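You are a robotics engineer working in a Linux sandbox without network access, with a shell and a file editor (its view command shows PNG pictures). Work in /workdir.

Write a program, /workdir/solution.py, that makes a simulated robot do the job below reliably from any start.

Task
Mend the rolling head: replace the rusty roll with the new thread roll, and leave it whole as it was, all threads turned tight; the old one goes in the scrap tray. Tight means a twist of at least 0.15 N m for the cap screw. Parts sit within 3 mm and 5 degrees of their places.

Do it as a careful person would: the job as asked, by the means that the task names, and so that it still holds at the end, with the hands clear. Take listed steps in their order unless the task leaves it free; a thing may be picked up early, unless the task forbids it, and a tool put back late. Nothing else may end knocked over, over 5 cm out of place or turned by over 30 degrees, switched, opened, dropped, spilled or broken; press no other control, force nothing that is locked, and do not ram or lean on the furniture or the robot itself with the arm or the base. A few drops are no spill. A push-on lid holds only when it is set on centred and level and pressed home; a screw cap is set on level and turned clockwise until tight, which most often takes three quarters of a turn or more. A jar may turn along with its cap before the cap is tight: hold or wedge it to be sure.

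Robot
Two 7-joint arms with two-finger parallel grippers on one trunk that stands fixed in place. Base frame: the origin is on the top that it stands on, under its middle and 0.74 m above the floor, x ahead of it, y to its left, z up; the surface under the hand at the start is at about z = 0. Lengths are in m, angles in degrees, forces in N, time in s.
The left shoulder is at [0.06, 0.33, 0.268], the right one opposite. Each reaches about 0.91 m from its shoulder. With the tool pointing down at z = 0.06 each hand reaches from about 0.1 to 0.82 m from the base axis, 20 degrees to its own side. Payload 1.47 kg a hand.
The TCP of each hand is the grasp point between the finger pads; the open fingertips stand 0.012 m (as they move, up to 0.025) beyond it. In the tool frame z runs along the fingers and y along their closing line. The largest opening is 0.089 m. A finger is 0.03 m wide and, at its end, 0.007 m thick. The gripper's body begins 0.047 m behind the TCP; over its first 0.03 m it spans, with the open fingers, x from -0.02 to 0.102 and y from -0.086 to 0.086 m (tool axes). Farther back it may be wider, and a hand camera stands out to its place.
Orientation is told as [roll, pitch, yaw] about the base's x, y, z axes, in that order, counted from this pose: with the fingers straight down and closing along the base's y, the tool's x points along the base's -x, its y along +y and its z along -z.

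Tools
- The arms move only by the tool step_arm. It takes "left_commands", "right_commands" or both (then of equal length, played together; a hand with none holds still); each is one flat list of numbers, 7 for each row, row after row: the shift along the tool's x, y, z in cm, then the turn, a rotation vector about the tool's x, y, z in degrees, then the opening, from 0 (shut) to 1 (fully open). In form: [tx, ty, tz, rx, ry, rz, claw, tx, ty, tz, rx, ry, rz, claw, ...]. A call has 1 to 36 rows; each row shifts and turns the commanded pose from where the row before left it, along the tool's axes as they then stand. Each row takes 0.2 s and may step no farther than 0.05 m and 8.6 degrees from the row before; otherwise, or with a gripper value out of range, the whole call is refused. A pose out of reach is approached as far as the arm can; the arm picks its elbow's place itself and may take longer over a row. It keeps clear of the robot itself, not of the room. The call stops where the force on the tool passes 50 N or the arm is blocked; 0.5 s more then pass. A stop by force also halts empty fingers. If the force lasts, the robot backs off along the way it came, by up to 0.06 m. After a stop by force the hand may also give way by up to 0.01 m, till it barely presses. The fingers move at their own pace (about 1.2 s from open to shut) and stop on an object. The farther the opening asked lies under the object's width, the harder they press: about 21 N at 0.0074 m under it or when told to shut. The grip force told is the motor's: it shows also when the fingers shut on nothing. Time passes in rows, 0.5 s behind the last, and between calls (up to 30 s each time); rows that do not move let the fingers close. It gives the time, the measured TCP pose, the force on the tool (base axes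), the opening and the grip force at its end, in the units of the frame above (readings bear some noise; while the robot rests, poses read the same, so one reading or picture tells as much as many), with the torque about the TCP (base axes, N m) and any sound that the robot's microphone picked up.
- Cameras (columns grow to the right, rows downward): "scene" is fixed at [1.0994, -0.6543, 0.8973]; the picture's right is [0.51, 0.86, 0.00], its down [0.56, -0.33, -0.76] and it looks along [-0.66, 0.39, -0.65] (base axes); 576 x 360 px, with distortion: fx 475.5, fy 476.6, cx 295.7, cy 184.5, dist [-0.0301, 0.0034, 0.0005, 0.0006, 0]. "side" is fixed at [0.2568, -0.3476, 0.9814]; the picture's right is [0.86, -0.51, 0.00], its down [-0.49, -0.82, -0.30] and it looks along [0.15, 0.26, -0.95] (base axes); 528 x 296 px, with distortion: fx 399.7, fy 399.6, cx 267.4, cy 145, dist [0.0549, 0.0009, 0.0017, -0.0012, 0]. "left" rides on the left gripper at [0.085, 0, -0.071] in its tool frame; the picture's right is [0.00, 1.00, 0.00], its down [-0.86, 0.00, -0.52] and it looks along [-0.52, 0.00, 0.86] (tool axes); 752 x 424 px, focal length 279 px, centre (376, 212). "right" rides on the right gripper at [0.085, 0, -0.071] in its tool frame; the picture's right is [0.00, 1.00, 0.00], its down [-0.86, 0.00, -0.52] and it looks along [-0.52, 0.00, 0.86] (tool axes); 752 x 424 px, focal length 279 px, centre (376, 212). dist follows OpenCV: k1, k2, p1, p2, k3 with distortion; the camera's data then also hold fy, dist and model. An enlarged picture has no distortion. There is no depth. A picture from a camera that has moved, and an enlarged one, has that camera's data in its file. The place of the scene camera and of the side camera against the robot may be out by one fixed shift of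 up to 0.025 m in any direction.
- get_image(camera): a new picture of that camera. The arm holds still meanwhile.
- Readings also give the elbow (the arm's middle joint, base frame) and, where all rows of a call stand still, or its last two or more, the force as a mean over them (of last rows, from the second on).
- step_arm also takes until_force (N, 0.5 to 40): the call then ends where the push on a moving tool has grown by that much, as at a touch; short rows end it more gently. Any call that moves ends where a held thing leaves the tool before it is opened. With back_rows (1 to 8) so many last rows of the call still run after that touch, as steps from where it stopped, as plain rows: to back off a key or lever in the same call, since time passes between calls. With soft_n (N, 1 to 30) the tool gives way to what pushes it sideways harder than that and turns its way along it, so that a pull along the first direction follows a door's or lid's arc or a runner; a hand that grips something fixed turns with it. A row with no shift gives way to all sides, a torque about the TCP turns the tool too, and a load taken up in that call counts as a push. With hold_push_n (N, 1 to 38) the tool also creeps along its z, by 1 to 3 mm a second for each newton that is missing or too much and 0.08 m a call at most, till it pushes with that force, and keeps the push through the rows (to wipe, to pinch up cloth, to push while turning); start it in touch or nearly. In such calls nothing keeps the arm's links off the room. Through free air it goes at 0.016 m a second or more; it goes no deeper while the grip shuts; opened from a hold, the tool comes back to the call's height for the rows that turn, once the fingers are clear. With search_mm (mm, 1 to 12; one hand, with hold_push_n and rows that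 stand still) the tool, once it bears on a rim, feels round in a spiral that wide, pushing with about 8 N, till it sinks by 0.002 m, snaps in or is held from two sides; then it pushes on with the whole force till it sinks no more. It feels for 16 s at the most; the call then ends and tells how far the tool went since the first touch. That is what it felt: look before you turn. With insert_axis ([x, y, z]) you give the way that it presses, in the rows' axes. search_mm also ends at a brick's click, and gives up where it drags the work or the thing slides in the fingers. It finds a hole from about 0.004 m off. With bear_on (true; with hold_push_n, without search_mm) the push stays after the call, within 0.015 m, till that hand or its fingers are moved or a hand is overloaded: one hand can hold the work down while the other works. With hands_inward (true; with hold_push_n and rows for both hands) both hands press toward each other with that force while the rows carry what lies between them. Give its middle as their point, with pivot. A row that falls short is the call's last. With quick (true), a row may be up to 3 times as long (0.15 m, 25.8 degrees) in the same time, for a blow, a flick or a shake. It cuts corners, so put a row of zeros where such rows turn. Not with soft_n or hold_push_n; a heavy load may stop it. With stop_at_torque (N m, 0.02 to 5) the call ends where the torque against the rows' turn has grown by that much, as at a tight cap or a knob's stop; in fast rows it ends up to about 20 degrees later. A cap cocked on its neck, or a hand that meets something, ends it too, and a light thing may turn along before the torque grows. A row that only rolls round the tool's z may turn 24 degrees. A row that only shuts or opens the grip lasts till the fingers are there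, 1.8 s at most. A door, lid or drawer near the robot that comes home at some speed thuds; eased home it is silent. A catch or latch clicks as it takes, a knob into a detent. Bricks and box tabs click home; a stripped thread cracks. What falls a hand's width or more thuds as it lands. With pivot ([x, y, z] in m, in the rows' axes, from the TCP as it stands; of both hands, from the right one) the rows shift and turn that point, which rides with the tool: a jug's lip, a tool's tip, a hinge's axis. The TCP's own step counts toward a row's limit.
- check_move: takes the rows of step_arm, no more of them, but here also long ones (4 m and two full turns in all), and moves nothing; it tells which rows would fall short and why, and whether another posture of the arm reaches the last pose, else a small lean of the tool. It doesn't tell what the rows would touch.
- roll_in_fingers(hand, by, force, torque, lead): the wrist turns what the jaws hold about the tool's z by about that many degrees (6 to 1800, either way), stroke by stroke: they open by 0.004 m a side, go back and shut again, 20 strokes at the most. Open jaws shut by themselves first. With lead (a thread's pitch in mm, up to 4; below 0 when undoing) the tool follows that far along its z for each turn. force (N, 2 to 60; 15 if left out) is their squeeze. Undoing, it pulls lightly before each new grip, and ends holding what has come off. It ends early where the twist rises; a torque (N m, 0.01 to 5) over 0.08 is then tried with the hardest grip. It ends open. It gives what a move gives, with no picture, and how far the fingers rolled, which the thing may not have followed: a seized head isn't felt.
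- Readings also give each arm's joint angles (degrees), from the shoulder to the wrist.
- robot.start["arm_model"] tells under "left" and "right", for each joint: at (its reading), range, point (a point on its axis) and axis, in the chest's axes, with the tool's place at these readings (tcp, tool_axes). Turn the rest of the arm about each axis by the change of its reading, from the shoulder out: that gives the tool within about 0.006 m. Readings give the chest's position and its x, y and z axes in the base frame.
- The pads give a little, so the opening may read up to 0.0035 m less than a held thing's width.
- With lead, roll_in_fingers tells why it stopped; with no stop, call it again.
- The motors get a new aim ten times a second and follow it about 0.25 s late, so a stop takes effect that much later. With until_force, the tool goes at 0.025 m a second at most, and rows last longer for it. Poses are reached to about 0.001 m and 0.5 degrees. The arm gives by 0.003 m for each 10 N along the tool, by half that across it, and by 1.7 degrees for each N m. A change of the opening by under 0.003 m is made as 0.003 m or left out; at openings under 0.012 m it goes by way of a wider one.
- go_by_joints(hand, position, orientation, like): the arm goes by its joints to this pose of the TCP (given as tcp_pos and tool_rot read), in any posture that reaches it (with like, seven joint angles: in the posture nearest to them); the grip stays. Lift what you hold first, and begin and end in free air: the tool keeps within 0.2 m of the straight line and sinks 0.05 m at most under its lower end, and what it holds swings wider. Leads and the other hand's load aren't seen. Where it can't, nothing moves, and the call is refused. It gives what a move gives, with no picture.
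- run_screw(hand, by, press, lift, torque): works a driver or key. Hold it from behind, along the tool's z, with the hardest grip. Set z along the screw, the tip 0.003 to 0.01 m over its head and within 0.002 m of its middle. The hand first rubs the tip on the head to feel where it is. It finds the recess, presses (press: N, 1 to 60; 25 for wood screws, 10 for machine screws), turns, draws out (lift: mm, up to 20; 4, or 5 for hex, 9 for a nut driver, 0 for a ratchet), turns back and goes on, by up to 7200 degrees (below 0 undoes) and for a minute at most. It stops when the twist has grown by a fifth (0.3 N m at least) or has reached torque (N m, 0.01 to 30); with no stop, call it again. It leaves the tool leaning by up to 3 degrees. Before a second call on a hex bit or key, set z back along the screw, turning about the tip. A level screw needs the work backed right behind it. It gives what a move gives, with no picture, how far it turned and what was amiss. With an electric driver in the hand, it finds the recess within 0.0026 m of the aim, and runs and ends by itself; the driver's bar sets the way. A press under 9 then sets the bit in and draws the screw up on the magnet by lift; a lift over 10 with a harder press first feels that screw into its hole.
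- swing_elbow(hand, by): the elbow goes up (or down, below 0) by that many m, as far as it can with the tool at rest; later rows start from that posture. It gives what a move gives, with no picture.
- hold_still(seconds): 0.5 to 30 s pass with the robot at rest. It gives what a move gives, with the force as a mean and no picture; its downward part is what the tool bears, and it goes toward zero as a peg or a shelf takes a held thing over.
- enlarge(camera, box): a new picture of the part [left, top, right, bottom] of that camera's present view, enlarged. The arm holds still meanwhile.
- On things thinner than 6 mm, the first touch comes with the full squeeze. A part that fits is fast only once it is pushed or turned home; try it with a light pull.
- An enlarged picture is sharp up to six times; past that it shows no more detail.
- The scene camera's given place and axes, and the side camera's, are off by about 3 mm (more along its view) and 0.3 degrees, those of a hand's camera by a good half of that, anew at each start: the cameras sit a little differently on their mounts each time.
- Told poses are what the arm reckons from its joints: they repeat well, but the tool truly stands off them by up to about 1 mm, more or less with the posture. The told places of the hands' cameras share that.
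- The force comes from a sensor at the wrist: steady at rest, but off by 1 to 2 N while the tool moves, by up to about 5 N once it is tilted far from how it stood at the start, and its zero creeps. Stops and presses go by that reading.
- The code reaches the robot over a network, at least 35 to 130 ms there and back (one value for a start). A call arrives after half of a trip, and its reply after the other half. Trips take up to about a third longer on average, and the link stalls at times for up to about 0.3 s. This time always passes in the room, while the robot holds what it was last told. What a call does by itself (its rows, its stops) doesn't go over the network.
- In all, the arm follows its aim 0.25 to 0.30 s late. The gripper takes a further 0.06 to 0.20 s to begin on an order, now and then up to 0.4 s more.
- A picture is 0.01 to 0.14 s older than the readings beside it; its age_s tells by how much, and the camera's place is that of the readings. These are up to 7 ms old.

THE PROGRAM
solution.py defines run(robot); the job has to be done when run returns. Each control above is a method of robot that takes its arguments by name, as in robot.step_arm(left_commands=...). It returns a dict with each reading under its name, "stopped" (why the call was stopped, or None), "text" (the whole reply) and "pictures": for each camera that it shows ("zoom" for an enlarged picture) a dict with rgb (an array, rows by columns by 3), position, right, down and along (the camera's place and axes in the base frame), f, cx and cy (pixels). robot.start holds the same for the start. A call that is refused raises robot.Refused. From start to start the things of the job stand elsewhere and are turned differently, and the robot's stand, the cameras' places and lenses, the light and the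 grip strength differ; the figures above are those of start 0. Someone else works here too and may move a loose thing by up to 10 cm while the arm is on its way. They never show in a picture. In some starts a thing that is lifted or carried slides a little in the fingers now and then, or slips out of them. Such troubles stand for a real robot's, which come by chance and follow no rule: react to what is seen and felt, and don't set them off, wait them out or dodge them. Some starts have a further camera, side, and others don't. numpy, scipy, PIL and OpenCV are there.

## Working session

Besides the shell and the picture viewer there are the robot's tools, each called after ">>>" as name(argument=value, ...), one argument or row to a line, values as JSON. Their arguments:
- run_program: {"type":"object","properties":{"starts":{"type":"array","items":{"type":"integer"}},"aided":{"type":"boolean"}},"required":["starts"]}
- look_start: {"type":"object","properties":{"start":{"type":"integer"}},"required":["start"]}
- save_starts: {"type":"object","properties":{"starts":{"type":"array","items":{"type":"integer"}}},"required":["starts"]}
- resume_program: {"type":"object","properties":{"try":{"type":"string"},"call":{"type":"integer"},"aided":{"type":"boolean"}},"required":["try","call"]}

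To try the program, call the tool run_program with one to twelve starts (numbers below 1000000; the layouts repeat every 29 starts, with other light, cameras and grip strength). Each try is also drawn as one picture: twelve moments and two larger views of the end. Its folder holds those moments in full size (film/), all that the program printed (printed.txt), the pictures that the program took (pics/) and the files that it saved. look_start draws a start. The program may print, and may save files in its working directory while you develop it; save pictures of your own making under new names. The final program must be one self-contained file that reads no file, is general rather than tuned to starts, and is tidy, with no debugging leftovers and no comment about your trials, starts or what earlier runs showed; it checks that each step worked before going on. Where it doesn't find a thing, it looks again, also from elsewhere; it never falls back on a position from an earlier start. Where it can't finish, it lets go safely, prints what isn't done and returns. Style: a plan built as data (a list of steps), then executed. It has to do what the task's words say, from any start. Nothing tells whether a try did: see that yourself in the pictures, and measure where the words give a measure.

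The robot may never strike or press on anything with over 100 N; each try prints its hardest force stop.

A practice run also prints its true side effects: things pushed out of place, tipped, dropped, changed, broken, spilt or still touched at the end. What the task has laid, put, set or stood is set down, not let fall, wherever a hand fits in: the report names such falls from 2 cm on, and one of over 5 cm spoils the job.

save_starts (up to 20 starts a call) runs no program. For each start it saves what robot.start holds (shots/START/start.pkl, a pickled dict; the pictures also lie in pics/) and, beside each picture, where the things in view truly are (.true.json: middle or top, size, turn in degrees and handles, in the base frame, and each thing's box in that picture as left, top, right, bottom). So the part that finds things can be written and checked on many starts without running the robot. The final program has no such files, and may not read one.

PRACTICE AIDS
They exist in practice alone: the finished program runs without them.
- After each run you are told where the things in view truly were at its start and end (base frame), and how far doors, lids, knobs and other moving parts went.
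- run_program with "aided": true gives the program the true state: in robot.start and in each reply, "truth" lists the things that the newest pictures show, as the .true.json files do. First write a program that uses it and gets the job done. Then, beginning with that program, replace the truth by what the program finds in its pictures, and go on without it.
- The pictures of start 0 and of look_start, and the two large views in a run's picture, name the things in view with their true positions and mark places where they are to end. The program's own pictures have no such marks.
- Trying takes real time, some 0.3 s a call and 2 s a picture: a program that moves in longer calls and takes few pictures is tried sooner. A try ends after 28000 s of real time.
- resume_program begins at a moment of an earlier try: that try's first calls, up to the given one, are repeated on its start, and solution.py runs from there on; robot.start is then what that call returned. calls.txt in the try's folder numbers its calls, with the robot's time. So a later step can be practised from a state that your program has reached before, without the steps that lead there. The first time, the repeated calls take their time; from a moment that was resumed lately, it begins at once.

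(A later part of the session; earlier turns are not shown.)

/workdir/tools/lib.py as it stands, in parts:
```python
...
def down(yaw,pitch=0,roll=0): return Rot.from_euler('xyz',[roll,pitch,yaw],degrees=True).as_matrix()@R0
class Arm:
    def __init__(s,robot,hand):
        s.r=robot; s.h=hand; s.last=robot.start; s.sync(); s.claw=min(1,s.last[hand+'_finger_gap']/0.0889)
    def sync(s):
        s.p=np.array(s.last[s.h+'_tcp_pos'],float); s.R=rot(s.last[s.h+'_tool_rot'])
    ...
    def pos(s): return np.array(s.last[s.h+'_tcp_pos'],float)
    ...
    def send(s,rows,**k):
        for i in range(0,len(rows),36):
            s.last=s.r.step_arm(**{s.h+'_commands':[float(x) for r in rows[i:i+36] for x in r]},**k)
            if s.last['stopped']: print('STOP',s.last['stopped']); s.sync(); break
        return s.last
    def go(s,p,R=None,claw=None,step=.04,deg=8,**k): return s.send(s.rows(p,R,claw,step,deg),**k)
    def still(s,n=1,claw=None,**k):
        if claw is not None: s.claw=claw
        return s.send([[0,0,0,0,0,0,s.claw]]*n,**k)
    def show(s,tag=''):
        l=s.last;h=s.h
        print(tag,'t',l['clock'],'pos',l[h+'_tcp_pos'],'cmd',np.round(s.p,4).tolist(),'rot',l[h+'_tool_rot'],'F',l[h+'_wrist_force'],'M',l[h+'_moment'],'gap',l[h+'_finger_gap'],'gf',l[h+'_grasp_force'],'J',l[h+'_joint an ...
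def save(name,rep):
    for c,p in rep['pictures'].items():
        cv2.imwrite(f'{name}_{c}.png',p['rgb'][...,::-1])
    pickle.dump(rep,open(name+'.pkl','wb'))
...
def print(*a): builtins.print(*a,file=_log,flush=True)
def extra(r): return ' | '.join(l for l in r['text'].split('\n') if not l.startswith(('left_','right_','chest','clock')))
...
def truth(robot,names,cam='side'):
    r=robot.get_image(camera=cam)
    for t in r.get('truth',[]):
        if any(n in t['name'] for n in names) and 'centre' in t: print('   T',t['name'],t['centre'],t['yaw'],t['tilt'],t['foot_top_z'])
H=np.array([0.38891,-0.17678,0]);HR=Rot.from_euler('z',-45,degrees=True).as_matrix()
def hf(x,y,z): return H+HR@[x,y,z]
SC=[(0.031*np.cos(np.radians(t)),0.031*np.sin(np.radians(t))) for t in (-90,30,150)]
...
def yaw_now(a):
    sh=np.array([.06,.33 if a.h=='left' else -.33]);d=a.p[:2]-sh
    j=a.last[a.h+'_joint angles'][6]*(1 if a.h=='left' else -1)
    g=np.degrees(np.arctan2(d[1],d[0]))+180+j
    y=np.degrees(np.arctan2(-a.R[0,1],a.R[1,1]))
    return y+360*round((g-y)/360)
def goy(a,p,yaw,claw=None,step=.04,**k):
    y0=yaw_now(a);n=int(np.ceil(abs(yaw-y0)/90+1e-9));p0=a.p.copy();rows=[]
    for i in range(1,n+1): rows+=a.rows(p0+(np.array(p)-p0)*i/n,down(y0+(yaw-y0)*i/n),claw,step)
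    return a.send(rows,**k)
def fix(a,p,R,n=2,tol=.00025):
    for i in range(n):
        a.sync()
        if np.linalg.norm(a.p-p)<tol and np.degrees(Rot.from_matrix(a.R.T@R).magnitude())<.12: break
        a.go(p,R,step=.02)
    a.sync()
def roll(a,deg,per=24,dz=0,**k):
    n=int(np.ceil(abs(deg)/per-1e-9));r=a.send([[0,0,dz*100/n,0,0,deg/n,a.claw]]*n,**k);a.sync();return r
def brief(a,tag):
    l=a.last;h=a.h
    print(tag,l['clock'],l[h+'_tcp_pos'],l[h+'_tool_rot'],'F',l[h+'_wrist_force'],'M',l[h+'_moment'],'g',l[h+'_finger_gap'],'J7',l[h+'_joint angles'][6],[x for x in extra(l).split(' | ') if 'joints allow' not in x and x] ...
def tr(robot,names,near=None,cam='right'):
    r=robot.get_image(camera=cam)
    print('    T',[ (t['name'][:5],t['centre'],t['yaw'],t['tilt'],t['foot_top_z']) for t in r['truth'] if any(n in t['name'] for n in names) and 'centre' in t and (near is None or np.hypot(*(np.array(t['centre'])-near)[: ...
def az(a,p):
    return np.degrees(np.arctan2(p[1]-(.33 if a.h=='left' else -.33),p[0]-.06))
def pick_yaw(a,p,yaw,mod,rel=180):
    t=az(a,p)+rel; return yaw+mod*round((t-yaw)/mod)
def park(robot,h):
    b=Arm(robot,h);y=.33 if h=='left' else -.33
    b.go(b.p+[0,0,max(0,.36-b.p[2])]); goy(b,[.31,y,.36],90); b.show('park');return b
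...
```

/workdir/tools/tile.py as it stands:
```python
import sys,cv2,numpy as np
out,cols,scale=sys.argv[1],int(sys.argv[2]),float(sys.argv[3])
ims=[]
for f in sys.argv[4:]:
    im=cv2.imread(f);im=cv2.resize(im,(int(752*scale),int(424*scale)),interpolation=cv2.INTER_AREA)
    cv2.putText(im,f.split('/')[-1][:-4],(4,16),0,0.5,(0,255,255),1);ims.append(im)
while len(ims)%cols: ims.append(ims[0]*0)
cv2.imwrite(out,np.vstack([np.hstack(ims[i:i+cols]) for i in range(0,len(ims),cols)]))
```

```bash
cd /workdir; for d in $(ls -d runs/* | tail -1); do echo $d; cut -c1-330 $d/log.txt  ; tail -1 $d/calls.txt; done;  python3 tools/tile.py view/t.png 3 .7 $d/p?_zoom.png
```

```text
runs/011_start3
plate down 254.8 [0.3831, -0.1827, 0.1132] [-0.1, 0.4, -134.7] F [-0.2, 0.1, 0.3] M [-0.02, -0.01, 0.0] g 0.0316 J7 -21.7 
plate shut 256.0 [0.383, -0.1827, 0.1132] [-0.1, 0.4, -134.7] F [-0.3, 0.1, 0.5] M [-0.01, -0.02, -0.02] g 0.026 J7 -21.8 
up 257.9 [0.3828, -0.1829, 0.1283] [-0.1, 0.4, -134.7] F [-0.6, 0.6, -2.4] M [-0.11, -0.06, -0.01] g 0.026 J7 -21.7 
    T [('front', [0.383, -0.183, 0.13], -45.0, 0, [0.117, 0.143]), ('cap s', [0.367, -0.199, 0.122], 173.0, 0, [0.112, 0.133]), ('cap s', [0.419, -0.185, 0.123], 172.0, 0, [0.112, 0.133]), ('cap s', [0.381, -0.147, 0.123], 180.0, 0, [0.112, 0.133])]
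plate set 265.3 [0.2848, -0.2814, 0.0371] [0.1, 0.1, -135.2] F [-0.8, -0.5, 0.4] M [0.0, 0.02, 0.02] g 0.026 J7 -29.0 
    T [('front', [0.285, -0.281, 0.013], -45.0, 0, [0.0, 0.026]), ('cap s', [0.268, -0.298, 0.011], 172.0, 0, [0.0, 0.021]), ('cap s', [0.32, -0.284, 0.011], 171.0, 0, [0.0, 0.021]), ('cap s', [0.282, -0.246, 0.011], 179.0, 0, [0.0, 0.021])]
washer down 275.9 [0.3658, -0.1985, 0.0955] [-0.1, 0.0, -134.8] F [-0.5, -0.1, 0.2] M [0.03, -0.06, 0.01] g 0.0372 J7 -22.3 
washer shut 277.1 [0.3668, -0.1991, 0.0954] [-0.1, 0.0, -134.8] F [-0.5, 0.0, 0.4] M [0.0, -0.06, 0.0] g 0.03 J7 -22.4 
up 278.5 [0.3682, -0.1986, 0.1112] [-0.1, 0.0, -134.8] F [-0.3, 0.1, 0.0] M [-0.02, -0.04, 0.0] g 0.03 J7 -22.5 
washer set 285.9 [0.367, -0.3405, 0.0255] [0.0, 0.0, -135.3] F [-0.1, 0.1, 0.6] M [0.0, -0.04, 0.01] g 0.03 J7 -44.9 
    T [('bronz', [0.367, -0.34, 0.003], -45.0, 0, [0.0, 0.006]), ('bronz', [0.419, -0.185, 0.073], -45.0, 0, [0.07, 0.076]), ('bronz', [0.381, -0.147, 0.073], -45.0, 0, [0.07, 0.076])]
rusty down 295.5 [0.3674, -0.1987, 0.0725] [0.0, -0.1, -134.8] F [-0.4, 0.1, 0.7] M [-0.01, -0.06, 0.0] g 0.0524 J7 -22.5 
rusty shut 297.3 [0.3676, -0.1985, 0.0728] [0.1, 0.0, -134.8] F [0.0, -0.1, 0.7] M [-0.05, -0.03, 0.0] g 0.046 J7 -22.4 
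up 299.6 [0.3676, -0.1981, 0.1132] [0.1, 0.0, -134.8] F [-0.5, 0.2, -2.2] M [-0.03, -0.06, -0.01] g 0.046 J7 -22.7 
tray set 307.9 [0.2425, 0.0121, 0.0329] [0.0, -0.3, -134.9] F [-1.2, 0.3, 0.7] M [-0.1, -0.09, 0.0] g 0.046 J7 22.7 
    T [('rusty', [0.242, 0.011, 0.017], -46.0, 0, [0.004, 0.03])]
new down 316.1 [0.157, -0.138, 0.0282] [-0.2, 0.2, -134.9] F [-0.1, 0.5, 0.8] M [-0.08, 0.0, 0.0] g 0.0544 J7 3.3 
new shut 318.1 [0.1569, -0.138, 0.0282] [-0.1, 0.2, -134.9] F [0.1, 1.1, 0.5] M [-0.04, 0.02, -0.02] g 0.0456 J7 3.4 
new set 328.2 [0.3671, -0.1982, 0.0723] [0.0, -0.3, -135.4] F [0.3, 0.6, -2.2] M [-0.01, -0.04, 0.0] g 0.0456 J7 -21.1 
    T [('threa', [0.367, -0.199, 0.057], -21.0, 0, [0.044, 0.07]), ('threa', [0.419, -0.185, 0.057], -45.0, 0, [0.044, 0.07]), ('threa', [0.381, -0.147, 0.057], -45.0, 0, [0.044, 0.07])]
washer down 336.2 [0.3677, -0.3402, 0.0258] [-0.2, 0.2, -135.2] F [-0.6, 0.0, 0.8] M [-0.01, -0.08, 0.01] g 0.0372 J7 -45.3 
washer shut 337.6 [0.3678, -0.3403, 0.0258] [-0.2, 0.2, -135.2] F [-0.8, 0.0, 0.9] M [0.0, -0.09, 0.0] g 0.03 J7 -45.3 
washer set 345.6 [0.3677, -0.1984, 0.0959] [-0.3, -0.1, -134.6] F [-1.7, -0.2, 3.1] M [-0.03, -0.06, 0.0] g 0.03 J7 -22.5 
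    T [('bronz', [0.367, -0.199, 0.073], -45.0, 0, [0.07, 0.076]), ('bronz', [0.419, -0.185, 0.073], -45.0, 0, [0.07, 0.076]), ('bronz', [0.381, -0.147, 0.073], -45.0, 0, [0.07, 0.076])]
plate down 353.0 [0.284, -0.2823, 0.0363] [-0.1, 0.1, -135.1] F [-0.7, 0.1, 0.6] M [-0.03, -0.09, 0.01] g 0.0304 J7 -28.3 
plate shut 354.2 [0.2839, -0.2818, 0.037] [0.1, -0.1, -134.8] F [-0.1, -0.1, 0.9] M [-0.13, -0.15, 0.01] g 0.026 J7 -28.1 
plate set 363.3 [0.3832, -0.1829, 0.1153] [-0.1, -0.2, -134.8] F [-4.5, -1.4, 5.9] M [0.06, 0.03, 0.04] g 0.026 J7 -20.7 
    T [('front', [0.383, -0.182, 0.089], -45.0, 0, [0.076, 0.102]), ('cap s', [0.367, -0.199, 0.089], 172.0, 0, [0.079, 0.1]), ('cap s', [0.419, -0.185, 0.089], 171.0, 0, [0.079, 0.1]), ('cap s', [0.381, -0.147, 0.089], 179.0, 0, [0.079, 0.1])]
202 367.6 s enlarge
```

View /workdir/view/t.png

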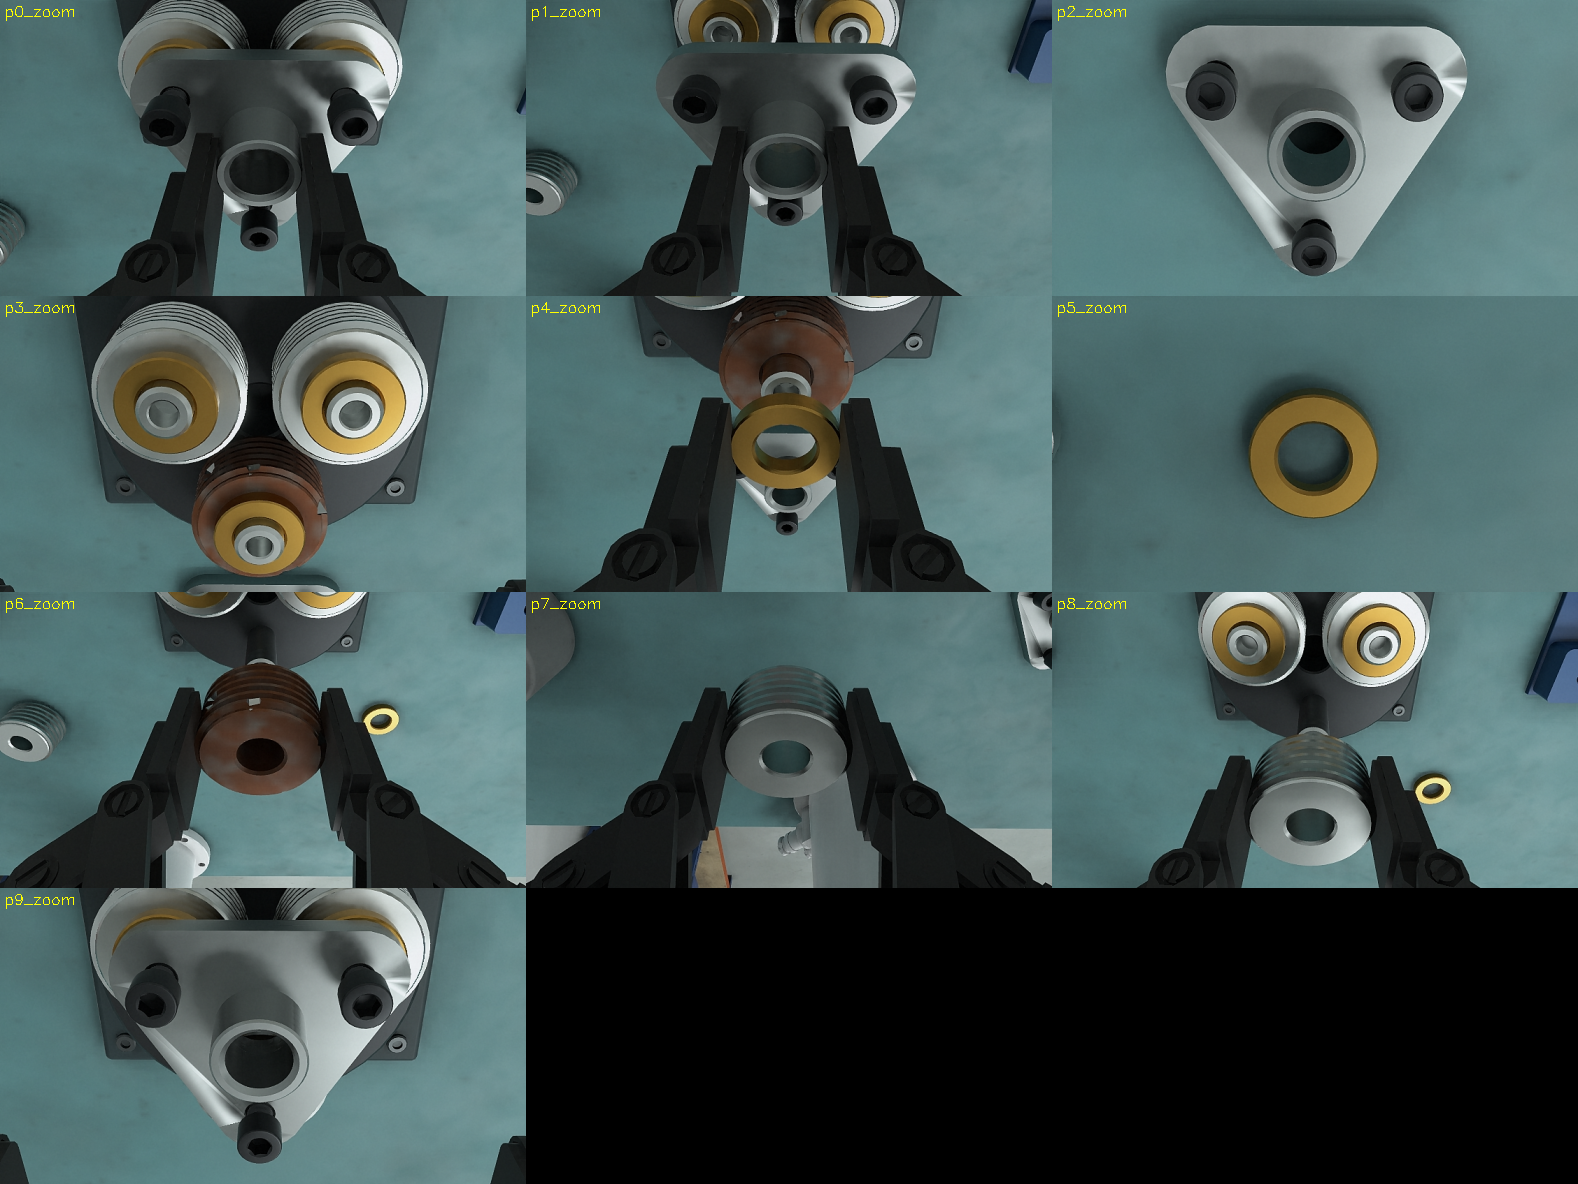

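```bash
cd /workdir; cat > tools/e10.py <<'E'
def run(robot):
    a=Arm(robot,'right')
    K=hf(.205,.030,.103)
    goy(a,K+[0,0,.08],135,claw=.5); a.go(K+[0,0,.01],step=.02); fix(a,K,down(135))
    r=a.still(1,claw=0); brief(a,'grip')
    a.go(K+[0,0,.11],step=.02); 
    for k,sy in enumerate((172,171,179)):
        S=hf(*SC[k],.100+.099+.003)
        y0=pick_yaw(a,S,sy,60,305)
        goy(a,S+[0,0,.02],y0);a.sync()
        fix(a,S,down(y0),2); brief(a,'fixed')
        r=a.go(S-[0,0,.0085],step=.003); a.sync(); brief(a,'in')
        y1=az(a,S)+30
        roll(a,y0-y1,hold_push_n=4); brief(a,'stroke'); tr(robot,['screw'],S)
        for i in range(9):
            z=a.p[2];y=yaw_now(a);back=60*int((az(a,S)+335-y)//60)
            a.send([[0,0,-.4,0,0,0,0]]*2+[[0,0,0,0,0,-back/13,0]]*13);a.sync()
            a.go([S[0],S[1],z-.0005],down(y+back),step=.003); a.sync(); 
            slow=i>=6
            r=roll(a,300,per=24 if not slow or k==1 else 8.5,hold_push_n=4,stop_at_torque=.06 if k<2 else .25); brief(a,'stroke')
            if i in(0,1): tr(robot,['screw'],S)
            if r['stopped']: break
        tr(robot,['screw'],S)
        for i in range(45 if k==0 else 6):
            roll(a,3); l=a.last; print('   t',l['right_tool_rot'][2],l['right_moment'][2],l['right_wrist_force'],extra(l).split('|')[1:])
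            if abs(l['right_joint angles'][6])>168: break
        tr(robot,['screw','key'],S)
        roll(a,-5)
        a.go(a.p+[0,0,.03],step=.004)
E
cat tools/lib.py tools/e10.py > solution.py
```

```text
(no output)
```

>>> resume_program(
  try="011_start3",
  call=202,
  aided=true,
)

```text
start 3: the program ran to its end; ended at 697 s after 175 calls; force stops 0; side effects: head key is still touched; picture: runs/012_start3/film.png
truly, at the start (base frame, m): thread roll middle [0.157, -0.138, 0.013], turned -20.0 degrees; bronze thrust washer middle [0.367, -0.199, 0.073], turned -45.0 degrees; thread roll middle [0.419, -0.185, 0.057], turned -45.0 degrees; bronze thrust washer middle [0.419, -0.185, 0.073], turned -45.0 degrees; thread roll middle [0.381, -0.147, 0.057], turned -45.0 degrees; bronze thrust washer middle [0.381, -0.147, 0.073], turned -45.0 degrees; front plate middle [0.383, -0.182, 0.089], turned -45.0 degrees; cap screw middle [0.367, -0.199, 0.082], turned -45.0 degrees; cap screw middle [0.419, -0.185, 0.082], turned -45.0 degrees; cap screw middle [0.381, -0.147, 0.082], turned -45.0 degrees; rusty roll middle [0.367, -0.199, 0.057], turned -45.0 degrees; scrap tray top [0.242, 0.012, 0.004], turned 136.0 degrees; leaflet middle [0.592, -0.047, 0.133], turned -51.0 degrees; tee handled hex key middle [0.555, -0.301, 0.058], turned -45.0 degrees; scrap tray middle [0.242, 0.012, 0.015], turned 136.0 degrees
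truly, at the end (base frame, m): thread roll middle [0.367, -0.199, 0.057], turned -21.0 degrees; bronze thrust washer middle [0.367, -0.199, 0.073], turned -45.0 degrees; thread roll middle [0.419, -0.185, 0.057], turned -45.0 degrees; bronze thrust washer middle [0.419, -0.185, 0.073], turned -45.0 degrees; thread roll middle [0.381, -0.147, 0.057], turned -45.0 degrees; bronze thrust washer middle [0.381, -0.147, 0.073], turned -45.0 degrees; front plate middle [0.383, -0.182, 0.089], turned -45.0 degrees; cap screw middle [0.367, -0.199, 0.082], turned 73.0 degrees; cap screw middle [0.419, -0.185, 0.089], turned 173.0 degrees; cap screw middle [0.381, -0.147, 0.089], turned 178.0 degrees; rusty roll middle [0.242, 0.011, 0.017], turned -46.0 degrees; scrap tray top [0.242, 0.012, 0.004], turned 136.0 degrees; tee handled hex key middle [0.384, -0.143, 0.168], turned -134.0 degrees; leaflet middle [0.592, -0.047, 0.133], turned -51.0 degrees; scrap tray middle [0.242, 0.012, 0.015], turned 136.0 degrees
```

```bash
cd /workdir; for d in $(ls -d runs/* | tail -1); do echo $d; cut -c1-230 $d/log.txt  ; tail -1 $d/calls.txt; done
```

```text
runs/012_start3
grip 375.1 [0.5547, -0.3013, 0.1029] [-0.1, 0.1, 135.3] F [-0.5, 0.1, 0.4] M [-0.03, -0.07, 0.0] g 0.0175 J7 46.3 
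fixed 385.3 [0.3671, -0.1985, 0.2023] [-0.1, 0.1, -7.8] F [-0.5, -0.1, 0.1] M [0.02, -0.07, 0.0] g 0.0175 J7 -145.0 
in 386.5 [0.367, -0.199, 0.1941] [0.3, 0.1, -7.8] F [-0.4, 2.4, 1.3] M [0.18, -0.04, 0.0] g 0.0175 J7 -145.4 
stroke 390.0 [0.3671, -0.1991, 0.1929] [0.3, -0.1, 52.9] F [-0.4, 0.1, 3.5] M [0.0, -0.03, 0.01] g 0.0175 J7 131.1 
    T [('cap s', [0.367, -0.199, 0.088], -123.0, 0, [0.078, 0.099])]
stroke 398.4 [0.3667, -0.1991, 0.1919] [0.0, -0.2, 52.3] F [-1.9, 0.9, 3.4] M [-0.01, 0.09, 0.0] g 0.0175 J7 133.4 
    T [('cap s', [0.367, -0.199, 0.087], -63.0, 0, [0.077, 0.098])]
stroke 406.9 [0.3675, -0.1988, 0.1909] [0.3, 0.2, 52.0] F [-1.5, -0.5, 4.2] M [-0.07, -0.05, 0.01] g 0.0175 J7 135.2 
    T [('cap s', [0.367, -0.199, 0.086], -3.0, 0, [0.076, 0.097])]
stroke 415.4 [0.3672, -0.1991, 0.1896] [0.2, 0.0, 51.9] F [-0.8, 0.4, 3.7] M [-0.08, -0.02, 0.01] g 0.0175 J7 135.5 
stroke 424.2 [0.367, -0.1992, 0.1886] [0.2, -0.1, 52.0] F [-0.1, 0.7, 1.3] M [-0.02, -0.03, 0.01] g 0.0175 J7 135.7 
stroke 432.5 [0.3669, -0.1987, 0.1876] [0.0, 0.0, 51.8] F [-1.0, 0.4, 4.5] M [-0.05, -0.05, 0.01] g 0.0175 J7 136.2 
stroke 440.9 [0.3671, -0.1989, 0.1865] [0.1, -0.1, 52.2] F [-0.6, 0.6, 0.7] M [-0.04, -0.07, 0.01] g 0.0175 J7 135.8 
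STOP stopped in row 9 (right hand): the torque grew by the amount asked; the commanded pose is now the measured one
stroke 448.0 [0.3673, -0.1982, 0.1862] [-0.2, 0.0, -70.1] F [-0.2, 0.4, 1.4] M [-0.04, -0.08, 0.0] g 0.0175 J7 -83.9 ['stopped in row 9 (right hand): the torque grew by the amount asked; the commanded pose is now the measured one'
    T [('cap s', [0.367, -0.199, 0.082], 170.0, 0, [0.071, 0.092])]
   t -73.1 0.0 [-0.3, 0.6, 0.9] []
   t -75.8 0.12 [-0.5, 0.2, 0.7] []
   t -78.8 0.18 [-0.1, 0.0, 0.5] []
   t -82.0 0.2 [-1.0, 0.9, 0.9] []
   t -84.9 0.24 [-1.0, 0.5, 0.7] []
   t -88.0 0.3 [-1.3, 0.3, 0.9] []
   t -90.9 0.31 [0.0, 0.4, 0.0] []
   t -93.9 0.35 [0.3, -0.1, 0.1] []
   t -97.0 0.44 [0.2, -0.9, 1.2] []
   t -99.8 0.46 [0.8, -0.6, 0.2] []
   t -102.8 0.48 [-0.5, -1.3, 1.3] []
   t -106.0 0.56 [0.4, -0.5, 0.7] []
   t -108.8 0.68 [0.1, -0.7, 1.0] []
   t -111.9 0.64 [-0.8, -1.6, 1.3] []
   t -114.7 0.79 [-0.3, -0.2, 1.1] []
   t -117.8 0.7 [0.8, -0.6, -0.1] []
   t -120.6 0.86 [-0.4, -1.4, 1.1] []
   t -123.6 0.92 [0.0, 0.0, 0.3] []
   t -126.5 0.93 [-0.4, 0.4, 1.0] []
   t -129.6 0.98 [0.9, -0.9, 0.6] []
   t -132.5 0.96 [1.7, 0.1, -0.2] []
   t -135.5 1.01 [-1.8, -0.5, 2.8] []
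   t -138.7 1.03 [-0.8, -0.2, 0.5] []
   t -141.6 1.03 [-1.1, -2.1, 1.8] []
   t -144.6 1.1 [0.2, -1.7, 1.1] []
   t -147.5 1.02 [0.4, -1.3, 0.5] []
   t -150.4 1.11 [-1.1, -1.1, 1.1] []
   t -153.4 1.28 [1.5, 0.3, 0.1] []
   t -156.5 1.08 [0.1, -2.4, 1.8] []
   t -159.2 1.23 [-1.0, -1.5, 1.5] []
   t -162.3 1.35 [1.0, -2.4, -0.2] []
   t -165.1 1.39 [1.4, -0.8, -0.3] []
   t -168.2 1.4 [1.3, -2.1, 0.2] []
   t -171.0 1.39 [-0.2, -1.1, -0.1] []
   t -173.9 1.56 [0.6, -2.2, 0.6] []
   t -176.9 1.61 [2.0, -1.9, -0.3] []
   t -179.7 1.63 [3.9, -1.2, -1.8] []
   t 177.3 1.64 [2.9, -2.1, 0.4] []
   t 174.6 1.69 [3.0, -2.2, 0.1] []
   t 171.5 1.78 [1.9, -2.5, -0.5] []
   t 168.7 1.78 [2.1, -3.0, 0.8] []
   t 165.6 1.85 [3.2, -2.4, -0.1] []
   t 162.5 1.77 [-0.4, -3.9, 2.3] []
   t 160.0 1.94 [4.4, -2.2, -2.9] []
   t 157.0 2.02 [3.6, -0.8, -1.9] []
    T [('cap s', [0.367, -0.199, 0.082], 74.0, 0, [0.071, 0.092]), ('tee h', [0.367, -0.199, 0.142], 6.0, 0, [0.088, 0.196])]
fixed 493.7 [0.4205, -0.1842, 0.2059] [-0.1, -1.1, -9.1] F [0.3, -3.6, 9.5] M [-0.62, -0.19, 0.0] g 0.0187 J7 -144.8 
in 495.3 [0.4218, -0.181, 0.2048] [1.1, -1.3, -9.1] F [-1.5, 0.1, 27.1] M [-0.37, 0.01, 0.02] g 0.0192 J7 -145.5 
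stroke 498.9 [0.4156, -0.1836, 0.2042] [0.6, -0.7, 51.4] F [-1.6, 0.7, 3.9] M [0.03, 0.04, 0.01] g 0.018 J7 144.3 
    T [('cap s', [0.419, -0.185, 0.089], 173.0, 0, [0.079, 0.1])]
stroke 507.4 [0.4189, -0.1848, 0.2042] [0.1, 0.2, 51.5] F [-0.9, 0.6, 1.6] M [-0.02, -0.05, 0.01] g 0.018 J7 145.3 
    T [('cap s', [0.419, -0.185, 0.089], 173.0, 0, [0.079, 0.1])]
stroke 515.8 [0.4191, -0.1851, 0.2039] [0.4, -0.1, 51.4] F [-1.5, 0.9, 3.4] M [-0.03, 0.04, 0.01] g 0.018 J7 144.4 
    T [('cap s', [0.419, -0.185, 0.089], 173.0, 0, [0.079, 0.1])]
stroke 524.7 [0.4188, -0.1848, 0.2041] [0.4, -0.2, 51.1] F [-0.9, 0.7, 3.1] M [-0.03, -0.02, 0.01] g 0.018 J7 144.5 
stroke 533.0 [0.4192, -0.1844, 0.204] [0.3, -0.3, 50.6] F [-1.3, 0.4, 3.7] M [0.0, -0.04, 0.01] g 0.018 J7 144.8 
stroke 541.5 [0.4189, -0.185, 0.2038] [-0.3, -0.2, 50.7] F [-1.1, 0.5, 1.9] M [-0.07, -0.06, 0.01] g 0.018 J7 144.9 
stroke 550.8 [0.4186, -0.1845, 0.204] [0.2, -0.1, 50.8] F [-1.1, 0.5, 3.6] M [-0.01, -0.03, 0.01] g 0.018 J7 144.7 
stroke 559.2 [0.4187, -0.1844, 0.204] [-0.1, -0.2, 50.5] F [-2.2, 1.0, 5.2] M [0.02, 0.1, 0.02] g 0.018 J7 145.1 
stroke 567.5 [0.4184, -0.1838, 0.2041] [-0.1, 0.1, 50.5] F [-1.1, 0.7, 3.9] M [-0.03, 0.05, 0.01] g 0.018 J7 145.4 
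stroke 576.0 [0.4189, -0.1857, 0.204] [0.3, 0.1, 50.6] F [-0.6, 0.7, 1.1] M [-0.08, -0.06, 0.01] g 0.018 J7 145.0 
    T [('cap s', [0.419, -0.185, 0.089], 173.0, 0, [0.079, 0.1])]
   t 47.7 0.01 [-0.7, 0.7, 0.7] []
   t 44.7 0.01 [-0.7, 0.9, 0.7] []
   t 41.4 0.01 [-0.6, 0.5, 0.4] []
   t 38.9 0.02 [-1.1, 0.5, 2.9] []
   t 35.7 0.01 [-1.0, 0.7, 2.4] []
   t 32.9 0.01 [-0.6, 0.7, 1.0] []
    T [('cap s', [0.419, -0.185, 0.089], 173.0, 0, [0.079, 0.1]), ('tee h', [0.424, -0.181, 0.138], -147.0, 7, [0.08, 0.196])]
fixed 595.5 [0.3812, -0.1464, 0.2037] [0.1, -0.1, -0.8] F [-1.1, 1.4, 6.3] M [0.04, -0.02, 0.01] g 0.018 J7 -146.4 
in 596.8 [0.3827, -0.1451, 0.2034] [0.2, -0.6, -0.9] F [-3.1, 0.2, 22.6] M [-0.18, 0.09, 0.0] g 0.018 J7 -146.2 
stroke 600.4 [0.3787, -0.146, 0.2031] [0.6, 0.5, 59.9] F [-3.3, 1.5, 4.5] M [0.01, 0.26, 0.03] g 0.018 J7 139.9 
    T [('cap s', [0.381, -0.147, 0.089], 179.0, 0, [0.079, 0.1])]
stroke 608.8 [0.3811, -0.147, 0.2033] [-0.1, 0.0, 59.9] F [-0.2, 0.6, 0.2] M [-0.12, -0.06, 0.0] g 0.018 J7 139.8 
    T [('cap s', [0.381, -0.147, 0.089], 179.0, 0, [0.079, 0.1])]
stroke 617.3 [0.3805, -0.147, 0.2031] [0.0, 0.1, 59.9] F [-1.7, 1.0, 4.4] M [-0.02, 0.07, 0.02] g 0.018 J7 139.6 
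    T [('cap s', [0.381, -0.147, 0.089], 178.0, 0, [0.079, 0.1])]
stroke 625.7 [0.3802, -0.1473, 0.203] [0.4, -0.2, 59.5] F [-1.7, 0.7, 4.5] M [-0.07, 0.07, 0.02] g 0.018 J7 139.4 
stroke 634.1 [0.3807, -0.147, 0.2033] [0.1, -0.1, 59.5] F [-0.4, 0.8, 3.0] M [-0.05, 0.06, 0.02] g 0.018 J7 139.8 
stroke 642.5 [0.381, -0.1464, 0.2029] [0.0, -0.2, 59.0] F [-1.4, 0.7, 3.9] M [0.01, 0.08, 0.02] g 0.018 J7 140.3 
stroke 650.9 [0.3811, -0.1472, 0.2029] [0.2, -0.2, 58.9] F [-0.7, 0.6, 3.3] M [-0.03, -0.02, 0.01] g 0.018 J7 140.0 
stroke 663.5 [0.381, -0.1465, 0.203] [0.3, 0.2, 59.1] F [-0.7, 1.0, 1.4] M [-0.09, -0.01, 0.01] g 0.018 J7 140.3 
stroke 676.2 [0.3803, -0.1466, 0.203] [0.2, -0.3, 59.2] F [-0.9, 0.6, 3.5] M [-0.13, 0.0, 0.01] g 0.018 J7 139.5 
stroke 688.9 [0.3806, -0.1466, 0.203] [-0.1, 0.0, 59.5] F [-1.1, 0.4, 3.4] M [-0.08, 0.02, 0.01] g 0.018 J7 139.7 
    T [('cap s', [0.381, -0.147, 0.089], 178.0, 0, [0.079, 0.1])]
   t 56.6 0.01 [-0.6, 1.0, 0.9] []
   t 53.4 0.01 [-0.4, 0.3, 0.9] []
   t 50.6 0.01 [-0.6, 0.6, 0.8] []
   t 47.6 0.0 [-0.6, 0.5, 0.8] []
   t 44.6 0.0 [-0.6, 0.9, 1.0] []
   t 41.3 0.01 [-0.5, 0.6, 0.6] []
    T [('cap s', [0.381, -0.147, 0.089], 178.0, 0, [0.079, 0.1]), ('tee h', [0.385, -0.143, 0.138], -139.0, 7, [0.08, 0.196])]
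377 696.6 s step_arm
```

```bash
cd /workdir; cat > tools/e11.py <<'E'
def things(r): return [t for t in r['truth'] if 'centre' in t]
def run(robot):
    T=things(robot.start)
    g=lambda n,z=None:[t for t in T if t['name']==n and (z is None or abs(t['centre'][2]-z)<.01)]
    K=np.array(g('tee handled hex key')[0]['centre']);ky=g('tee handled hex key')[0]['yaw']
    Hc=np.mean([t['centre'] for t in g('cap screw')],0)
    N=np.array(g('thread roll',.013)[0]['centre'])
    main='right' if Hc[1]<-.05 else 'left'
    park(robot,'left' if main=='right' else 'right')
    for h in ('left','right'):
        a=Arm(robot,h); a.last=robot.hold_still(seconds=.5); a.sync()
        for name,P,z,yw,mod in (('key',K,.103,ky,180),('head',Hc,.07,ky+90,180),('new',N,.028,0,1)):
            y=pick_yaw(a,P,yw,mod); y0=yaw_now(a)
            rows=[];a.sync();p0=a.p.copy()
            for i in range(1,5): rows+=a.rows(p0+(np.array([P[0],P[1],.25])-p0)*i/4,down(y0+(y-y0)*i/4),None,9,900)
            rows+=a.rows([P[0],P[1],z],None,None,9,900)
            r=robot.check_move(**{h+'_commands':[float(x) for q in rows for x in q]})
            print(h,name,'r=%.3f'%np.hypot(P[0]-.06,P[1]-(.33 if h=='left' else -.33)),round(y-az(a,P)),r['text'][:420].replace('\n',' | '),[k for k in r if k not in ('text','stopped','truth','pictures')] if name=='key' and h=='left' else '')
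    a=Arm(robot,main); a.last=robot.hold_still(seconds=.5); a.sync()
    K[2]=.103;y=pick_yaw(a,K,ky,180)
    goy(a,K+[0,0,.12],y,claw=.5); a.go(K+[0,0,.01],step=.02); fix(a,K,down(y)); a.show('key')
    a.still(1,claw=0); a.go(K+[0,0,.11],step=.02); a.show('up')
    P=Hc+[0,0,.13];goy(a,P,az(a,P)+60); last=None
    for i in range(24):
        r=roll(a,240 if i%2 else -240) if i<12 else a.go(P+[0,0,.0]+((K-Hc)*[.5,.5,0] if i%2==0 else 0),step=.01)
        if r['stopped']: print(r['text'])
        r=robot.get_image(camera=main)
        k=[t for t in things(r) if 'key' in t['name']]
        if not k: print('no key seen',r.get('clock'));break
        k=k[0];o=(round(1000*(a.pos[2]-k['foot_top_z'][0])),k['tilt'])
        if last is None or abs(o[0]-last[0])>1 or abs(o[1]-last[1])>1: print('t',a.last['clock'],o,a.last[main+'_finger_gap'],a.last[main+'_grasp_force']);last=o
        if o[0]>140: break
    a.show('end')
E
cat tools/lib.py tools/e11.py > solution.py
```

```text
(no output)
```

>>> run_program(
  starts=[9,4,2,7,11,14],
  aided=true,
)

```text
start 9: the program ran to its end; ended at 85 s after 66 calls; force stops 0; side effects: head key is still touched; picture: runs/013_start9/film.png
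truly, at the start (base frame, m): thread roll middle [0.036, -0.128, 0.013], turned -88.0 degrees; bronze thrust washer middle [0.169, -0.15, 0.073], turned -90.0 degrees; thread roll middle [0.215, -0.177, 0.057], turned -90.0 degrees; thread roll middle [0.215, -0.123, 0.057], turned -90.0 degrees; bronze thrust washer middle [0.215, -0.123, 0.073], turned -90.0 degrees; front plate middle [0.192, -0.15, 0.089], turned -90.0 degrees; cap screw middle [0.169, -0.15, 0.082], turned -90.0 degrees; cap screw middle [0.216, -0.177, 0.082], turned -90.0 degrees; cap screw middle [0.215, -0.123, 0.082], turned -90.0 degrees; rusty roll middle [0.169, -0.15, 0.057], turned -90.0 degrees; scrap tray top [0.169, 0.093, 0.004], turned -58.0 degrees; leaflet middle [0.508, -0.097, 0.133], turned -92.0 degrees; tee handled hex key middle [0.23, -0.355, 0.058], turned -90.0 degrees; scrap tray middle [0.169, 0.093, 0.015], turned -58.0 degrees
truly, at the end (base frame, m): thread roll middle [0.036, -0.128, 0.013], turned -88.0 degrees; bronze thrust washer middle [0.169, -0.15, 0.073], turned -90.0 degrees; thread roll middle [0.215, -0.177, 0.057], turned -90.0 degrees; bronze thrust washer middle [0.215, -0.177, 0.073], turned -90.0 degrees; thread roll middle [0.215, -0.123, 0.057], turned -90.0 degrees; bronze thrust washer middle [0.215, -0.123, 0.073], turned -90.0 degrees; front plate middle [0.192, -0.15, 0.089], turned -90.0 degrees; cap screw middle [0.169, -0.15, 0.082], turned -90.0 degrees; cap screw middle [0.216, -0.177, 0.082], turned -90.0 degrees; cap screw middle [0.216, -0.123, 0.082], turned -90.0 degrees; rusty roll middle [0.169, -0.15, 0.057], turned -90.0 degrees; scrap tray top [0.169, 0.093, 0.004], turned -58.0 degrees; tee handled hex key middle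 [0.188, -0.123, 0.144], turned -69.0 degrees; scrap tray middle [0.169, 0.093, 0.015], turned -58.0 degrees; leaflet middle [0.508, -0.097, 0.133], turned -92.0 degrees

start 4: the program ran to its end; ended at 27 s after 20 calls; force stops 0; side effects: none; picture: runs/013_start4/film.png
truly, at the start (base frame, m): thread roll middle [0.326, 0.192, 0.013], turned 141.0 degrees; bronze thrust washer middle [0.226, 0.057, 0.073], turned -135.0 degrees; thread roll middle [0.239, 0.005, 0.057], turned -135.0 degrees; bronze thrust washer middle [0.239, 0.005, 0.073], turned -135.0 degrees; thread roll middle [0.277, 0.043, 0.057], turned -135.0 degrees; bronze thrust washer middle [0.277, 0.043, 0.073], turned -135.0 degrees; front plate middle [0.242, 0.041, 0.089], turned -135.0 degrees; cap screw middle [0.226, 0.057, 0.082], turned -135.0 degrees; cap screw middle [0.239, 0.005, 0.082], turned -135.0 degrees; cap screw middle [0.277, 0.043, 0.082], turned -135.0 degrees; rusty roll middle [0.226, 0.057, 0.057], turned -135.0 degrees; scrap tray top [0.466, 0.162, 0.004], turned -135.0 degrees; leaflet middle [0.481, -0.07, 0.133], turned -136.0 degrees; scrap tray middle [0.466, 0.162, 0.015], turned -135.0 degrees; tee handled hex key middle [0.124, -0.131, 0.058], turned -135.0 degrees
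truly, at the end (base frame, m): thread roll middle [0.326, 0.192, 0.013], turned 141.0 degrees; bronze thrust washer middle [0.226, 0.057, 0.073], turned -135.0 degrees; thread roll middle [0.239, 0.005, 0.057], turned -135.0 degrees; bronze thrust washer middle [0.239, 0.005, 0.073], turned -135.0 degrees; thread roll middle [0.277, 0.043, 0.057], turned -135.0 degrees; bronze thrust washer middle [0.277, 0.043, 0.073], turned -135.0 degrees; front plate middle [0.242, 0.041, 0.089], turned -135.0 degrees; cap screw middle [0.226, 0.057, 0.082], turned -135.0 degrees; cap screw middle [0.239, 0.005, 0.082], turned -135.0 degrees; cap screw middle [0.277, 0.043, 0.082], turned -135.0 degrees; rusty roll middle [0.226, 0.057, 0.057], turned -135.0 degrees; scrap tray top [0.466, 0.162, 0.004], turned -135.0 degrees; tee handled hex key middle [0.124, -0.131, 0.058], turned -135.0 degrees; leaflet middle [0.481, -0.07, 0.133], turned -136.0 degrees; scrap tray middle [0.466, 0.162, 0.015], turned -135.0 degrees

start 2: the program ran to its end; ended at 100 s after 67 calls; force stops 0; side effects: head key is still touched; picture: runs/013_start2/film.png
truly, at the start (base frame, m): thread roll middle [0.217, 0.326, 0.013], turned -120.0 degrees; bronze thrust washer middle [0.296, 0.128, 0.073], turned -135.0 degrees; thread roll middle [0.31, 0.076, 0.057], turned -135.0 degrees; bronze thrust washer middle [0.31, 0.076, 0.073], turned -135.0 degrees; thread roll middle [0.348, 0.114, 0.057], turned -135.0 degrees; bronze thrust washer middle [0.348, 0.114, 0.073], turned -135.0 degrees; front plate middle [0.313, 0.111, 0.089], turned -135.0 degrees; cap screw middle [0.296, 0.128, 0.082], turned -135.0 degrees; cap screw middle [0.31, 0.076, 0.082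], turned -135.0 degrees; cap screw middle [0.348, 0.114, 0.082], turned -135.0 degrees; rusty roll middle [0.296, 0.128, 0.057], turned -135.0 degrees; scrap tray top [0.443, 0.287, 0.004], turned -162.0 degrees; leaflet middle [0.574, 0.0, 0.133], turned -135.0 degrees; tee handled hex key middle [0.194, -0.06, 0.058], turned -135.0 degrees; scrap tray middle [0.443, 0.287, 0.015], turned -162.0 degrees
truly, at the end (base frame, m): thread roll middle [0.217, 0.326, 0.013], turned -120.0 degrees; bronze thrust washer middle [0.296, 0.128, 0.073], turned -135.0 degrees; thread roll middle [0.31, 0.076, 0.057], turned -135.0 degrees; bronze thrust washer middle [0.31, 0.076, 0.073], turned -135.0 degrees; thread roll middle [0.348, 0.114, 0.057], turned -135.0 degrees; bronze thrust washer middle [0.348, 0.114, 0.073], turned -135.0 degrees; front plate middle [0.313, 0.111, 0.089], turned -135.0 degrees; cap screw middle [0.296, 0.128, 0.082], turned -135.0 degrees; cap screw middle [0.31, 0.076, 0.082], turned -135.0 degrees; cap screw middle [0.348, 0.114, 0.082], turned -135.0 degrees; rusty roll middle [0.296, 0.128, 0.057], turned -135.0 degrees; scrap tray top [0.443, 0.287, 0.004], turned -162.0 degrees; tee handled hex key middle [0.318, 0.105, 0.162], turned -161.0 degrees; leaflet middle [0.574, 0.0, 0.133], turned -135.0 degrees; scrap tray middle [0.443, 0.287, 0.015], turned -162.0 degrees

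start 7: the program ran to its end; ended at 97 s after 66 calls; force stops 0; side effects: head key is still touched; picture: runs/013_start7/film.png
truly, at the start (base frame, m): thread roll middle [0.174, -0.228, 0.013], turned 150.0 degrees; bronze thrust washer middle [0.367, -0.199, 0.073], turned -45.0 degrees; thread roll middle [0.419, -0.185, 0.057], turned -45.0 degrees; bronze thrust washer middle [0.419, -0.185, 0.073], turned -45.0 degrees; thread roll middle [0.381, -0.147, 0.057], turned -45.0 degrees; bronze thrust washer middle [0.381, -0.147, 0.073], turned -45.0 degrees; front plate middle [0.383, -0.182, 0.089], turned -45.0 degrees; cap screw middle [0.367, -0.199, 0.082], turned -45.0 degrees; cap screw middle [0.419, -0.185, 0.082], turned -45.0 degrees; cap screw middle [0.381, -0.147, 0.082], turned -45.0 degrees; rusty roll middle [0.367, -0.199, 0.057], turned -45.0 degrees; scrap tray top [0.264, -0.035, 0.004], turned -173.0 degrees; leaflet middle [0.561, 0.011, 0.133], turned -50.0 degrees; tee handled hex key middle [0.555, -0.301, 0.058], turned -45.0 degrees; scrap tray middle [0.264, -0.035, 0.015], turned -173.0 degrees
truly, at the end (base frame, m): thread roll middle [0.174, -0.228, 0.013], turned 150.0 degrees; bronze thrust washer middle [0.367, -0.199, 0.073], turned -45.0 degrees; thread roll middle [0.419, -0.185, 0.057], turned -45.0 degrees; bronze thrust washer middle [0.419, -0.185, 0.073], turned -45.0 degrees; thread roll middle [0.381, -0.147, 0.057], turned -45.0 degrees; bronze thrust washer middle [0.381, -0.147, 0.073], turned -45.0 degrees; front plate middle [0.383, -0.182, 0.089], turned -45.0 degrees; cap screw middle [0.367, -0.199, 0.082], turned -45.0 degrees; cap screw middle [0.419, -0.185,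 0.082], turned -45.0 degrees; cap screw middle [0.381, -0.147, 0.082], turned -45.0 degrees; rusty roll middle [0.367, -0.199, 0.057], turned -45.0 degrees; scrap tray top [0.264, -0.035, 0.004], turned -173.0 degrees; tee handled hex key middle [0.389, -0.176, 0.166], turned -95.0 degrees; scrap tray middle [0.264, -0.035, 0.015], turned -173.0 degrees; leaflet middle [0.561, 0.011, 0.133], turned -50.0 degrees

start 11: the program ran to its end; ended at 98 s after 67 calls; force stops 0; side effects: head key is still touched; picture: runs/013_start11/film.png
truly, at the start (base frame, m): thread roll middle [0.259, 0.359, 0.013], turned -29.0 degrees; bronze thrust washer middle [0.296, 0.128, 0.073], turned -135.0 degrees; thread roll middle [0.31, 0.076, 0.057], turned -135.0 degrees; thread roll middle [0.348, 0.114, 0.057], turned -135.0 degrees; bronze thrust washer middle [0.348, 0.114, 0.073], turned -135.0 degrees; front plate middle [0.313, 0.111, 0.089], turned -135.0 degrees; cap screw middle [0.296, 0.128, 0.082], turned -135.0 degrees; cap screw middle [0.31, 0.076, 0.082], turned -135.0 degrees; cap screw middle [0.348, 0.114, 0.082], turned -135.0 degrees; rusty roll middle [0.296, 0.128, 0.057], turned -135.0 degrees; scrap tray top [0.391, 0.276, 0.004], turned -122.0 degrees; leaflet middle [0.517, -0.121, 0.133], turned -132.0 degrees; tee handled hex key middle [0.194, -0.06, 0.058], turned -135.0 degrees; scrap tray middle [0.391, 0.276, 0.015], turned -122.0 degrees
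truly, at the end (base frame, m): thread roll middle [0.259, 0.359, 0.013], turned -29.0 degrees; bronze thrust washer middle [0.296, 0.128, 0.073], turned -135.0 degrees; thread roll middle [0.31, 0.076, 0.057], turned -135.0 degrees; bronze thrust washer middle [0.31, 0.076, 0.073], turned -135.0 degrees; thread roll middle [0.348, 0.114, 0.057], turned -135.0 degrees; bronze thrust washer middle [0.348, 0.114, 0.073], turned -135.0 degrees; front plate middle [0.313, 0.111, 0.089], turned -135.0 degrees; cap screw middle [0.296, 0.128, 0.082], turned -135.0 degrees; cap screw middle [0.31, 0.076, 0.082], turned -135.0 degrees; cap screw middle [0.348, 0.114, 0.082], turned -135.0 degrees; rusty roll middle [0.296, 0.128, 0.057], turned -135.0 degrees; scrap tray top [0.391, 0.276, 0.004], turned -122.0 degrees; tee handled hex key middle [0.318, 0.106, 0.163], turned -161.0 degrees; scrap tray middle [0.391, 0.276, 0.015], turned -122.0 degrees; leaflet middle [0.517, -0.121, 0.133], turned -132.0 degrees

start 14: the program ran to its end; ended at 88 s after 66 calls; force stops 0; side effects: head key is still touched; picture: runs/013_start14/film.png
truly, at the start (base frame, m): thread roll middle [0.148, -0.211, 0.013], turned -78.0 degrees; bronze thrust washer middle [0.296, -0.128, 0.073], turned -45.0 degrees; thread roll middle [0.348, -0.114, 0.057], turned -45.0 degrees; bronze thrust washer middle [0.348, -0.114, 0.073], turned -45.0 degrees; thread roll middle [0.31, -0.076, 0.057], turned -45.0 degrees; bronze thrust washer middle [0.31, -0.076, 0.073], turned -45.0 degrees; front plate middle [0.313, -0.112, 0.089], turned -45.0 degrees; cap screw middle [0.296, -0.128, 0.082], turned -45.0 degrees; cap screw middle [0.348, -0.114, 0.082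], turned -45.0 degrees; cap screw middle [0.31, -0.076, 0.082], turned -45.0 degrees; rusty roll middle [0.296, -0.128, 0.057], turned -45.0 degrees; scrap tray top [0.155, 0.111, 0.004], turned -66.0 degrees; leaflet middle [0.563, -0.02, 0.133], turned -59.0 degrees; tee handled hex key middle [0.484, -0.23, 0.058], turned -45.0 degrees
truly, at the end (base frame, m): thread roll middle [0.148, -0.211, 0.013], turned -78.0 degrees; bronze thrust washer middle [0.296, -0.128, 0.073], turned -45.0 degrees; thread roll middle [0.348, -0.114, 0.057], turned -45.0 degrees; bronze thrust washer middle [0.348, -0.114, 0.073], turned -45.0 degrees; thread roll middle [0.31, -0.076, 0.057], turned -45.0 degrees; bronze thrust washer middle [0.31, -0.076, 0.073], turned -45.0 degrees; front plate middle [0.313, -0.112, 0.089], turned -45.0 degrees; cap screw middle [0.296, -0.128, 0.082], turned -45.0 degrees; cap screw middle [0.348, -0.114, 0.082], turned -45.0 degrees; cap screw middle [0.31, -0.076, 0.082], turned -45.0 degrees; rusty roll middle [0.296, -0.128, 0.057], turned -45.0 degrees; scrap tray top [0.155, 0.111, 0.004], turned -66.0 degrees; tee handled hex key middle [0.32, -0.114, 0.151], turned -79.0 degrees; leaflet middle [0.563, -0.02, 0.133], turned -59.0 degrees; scrap tray middle [0.155, 0.111, 0.015], turned -66.0 degrees
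```

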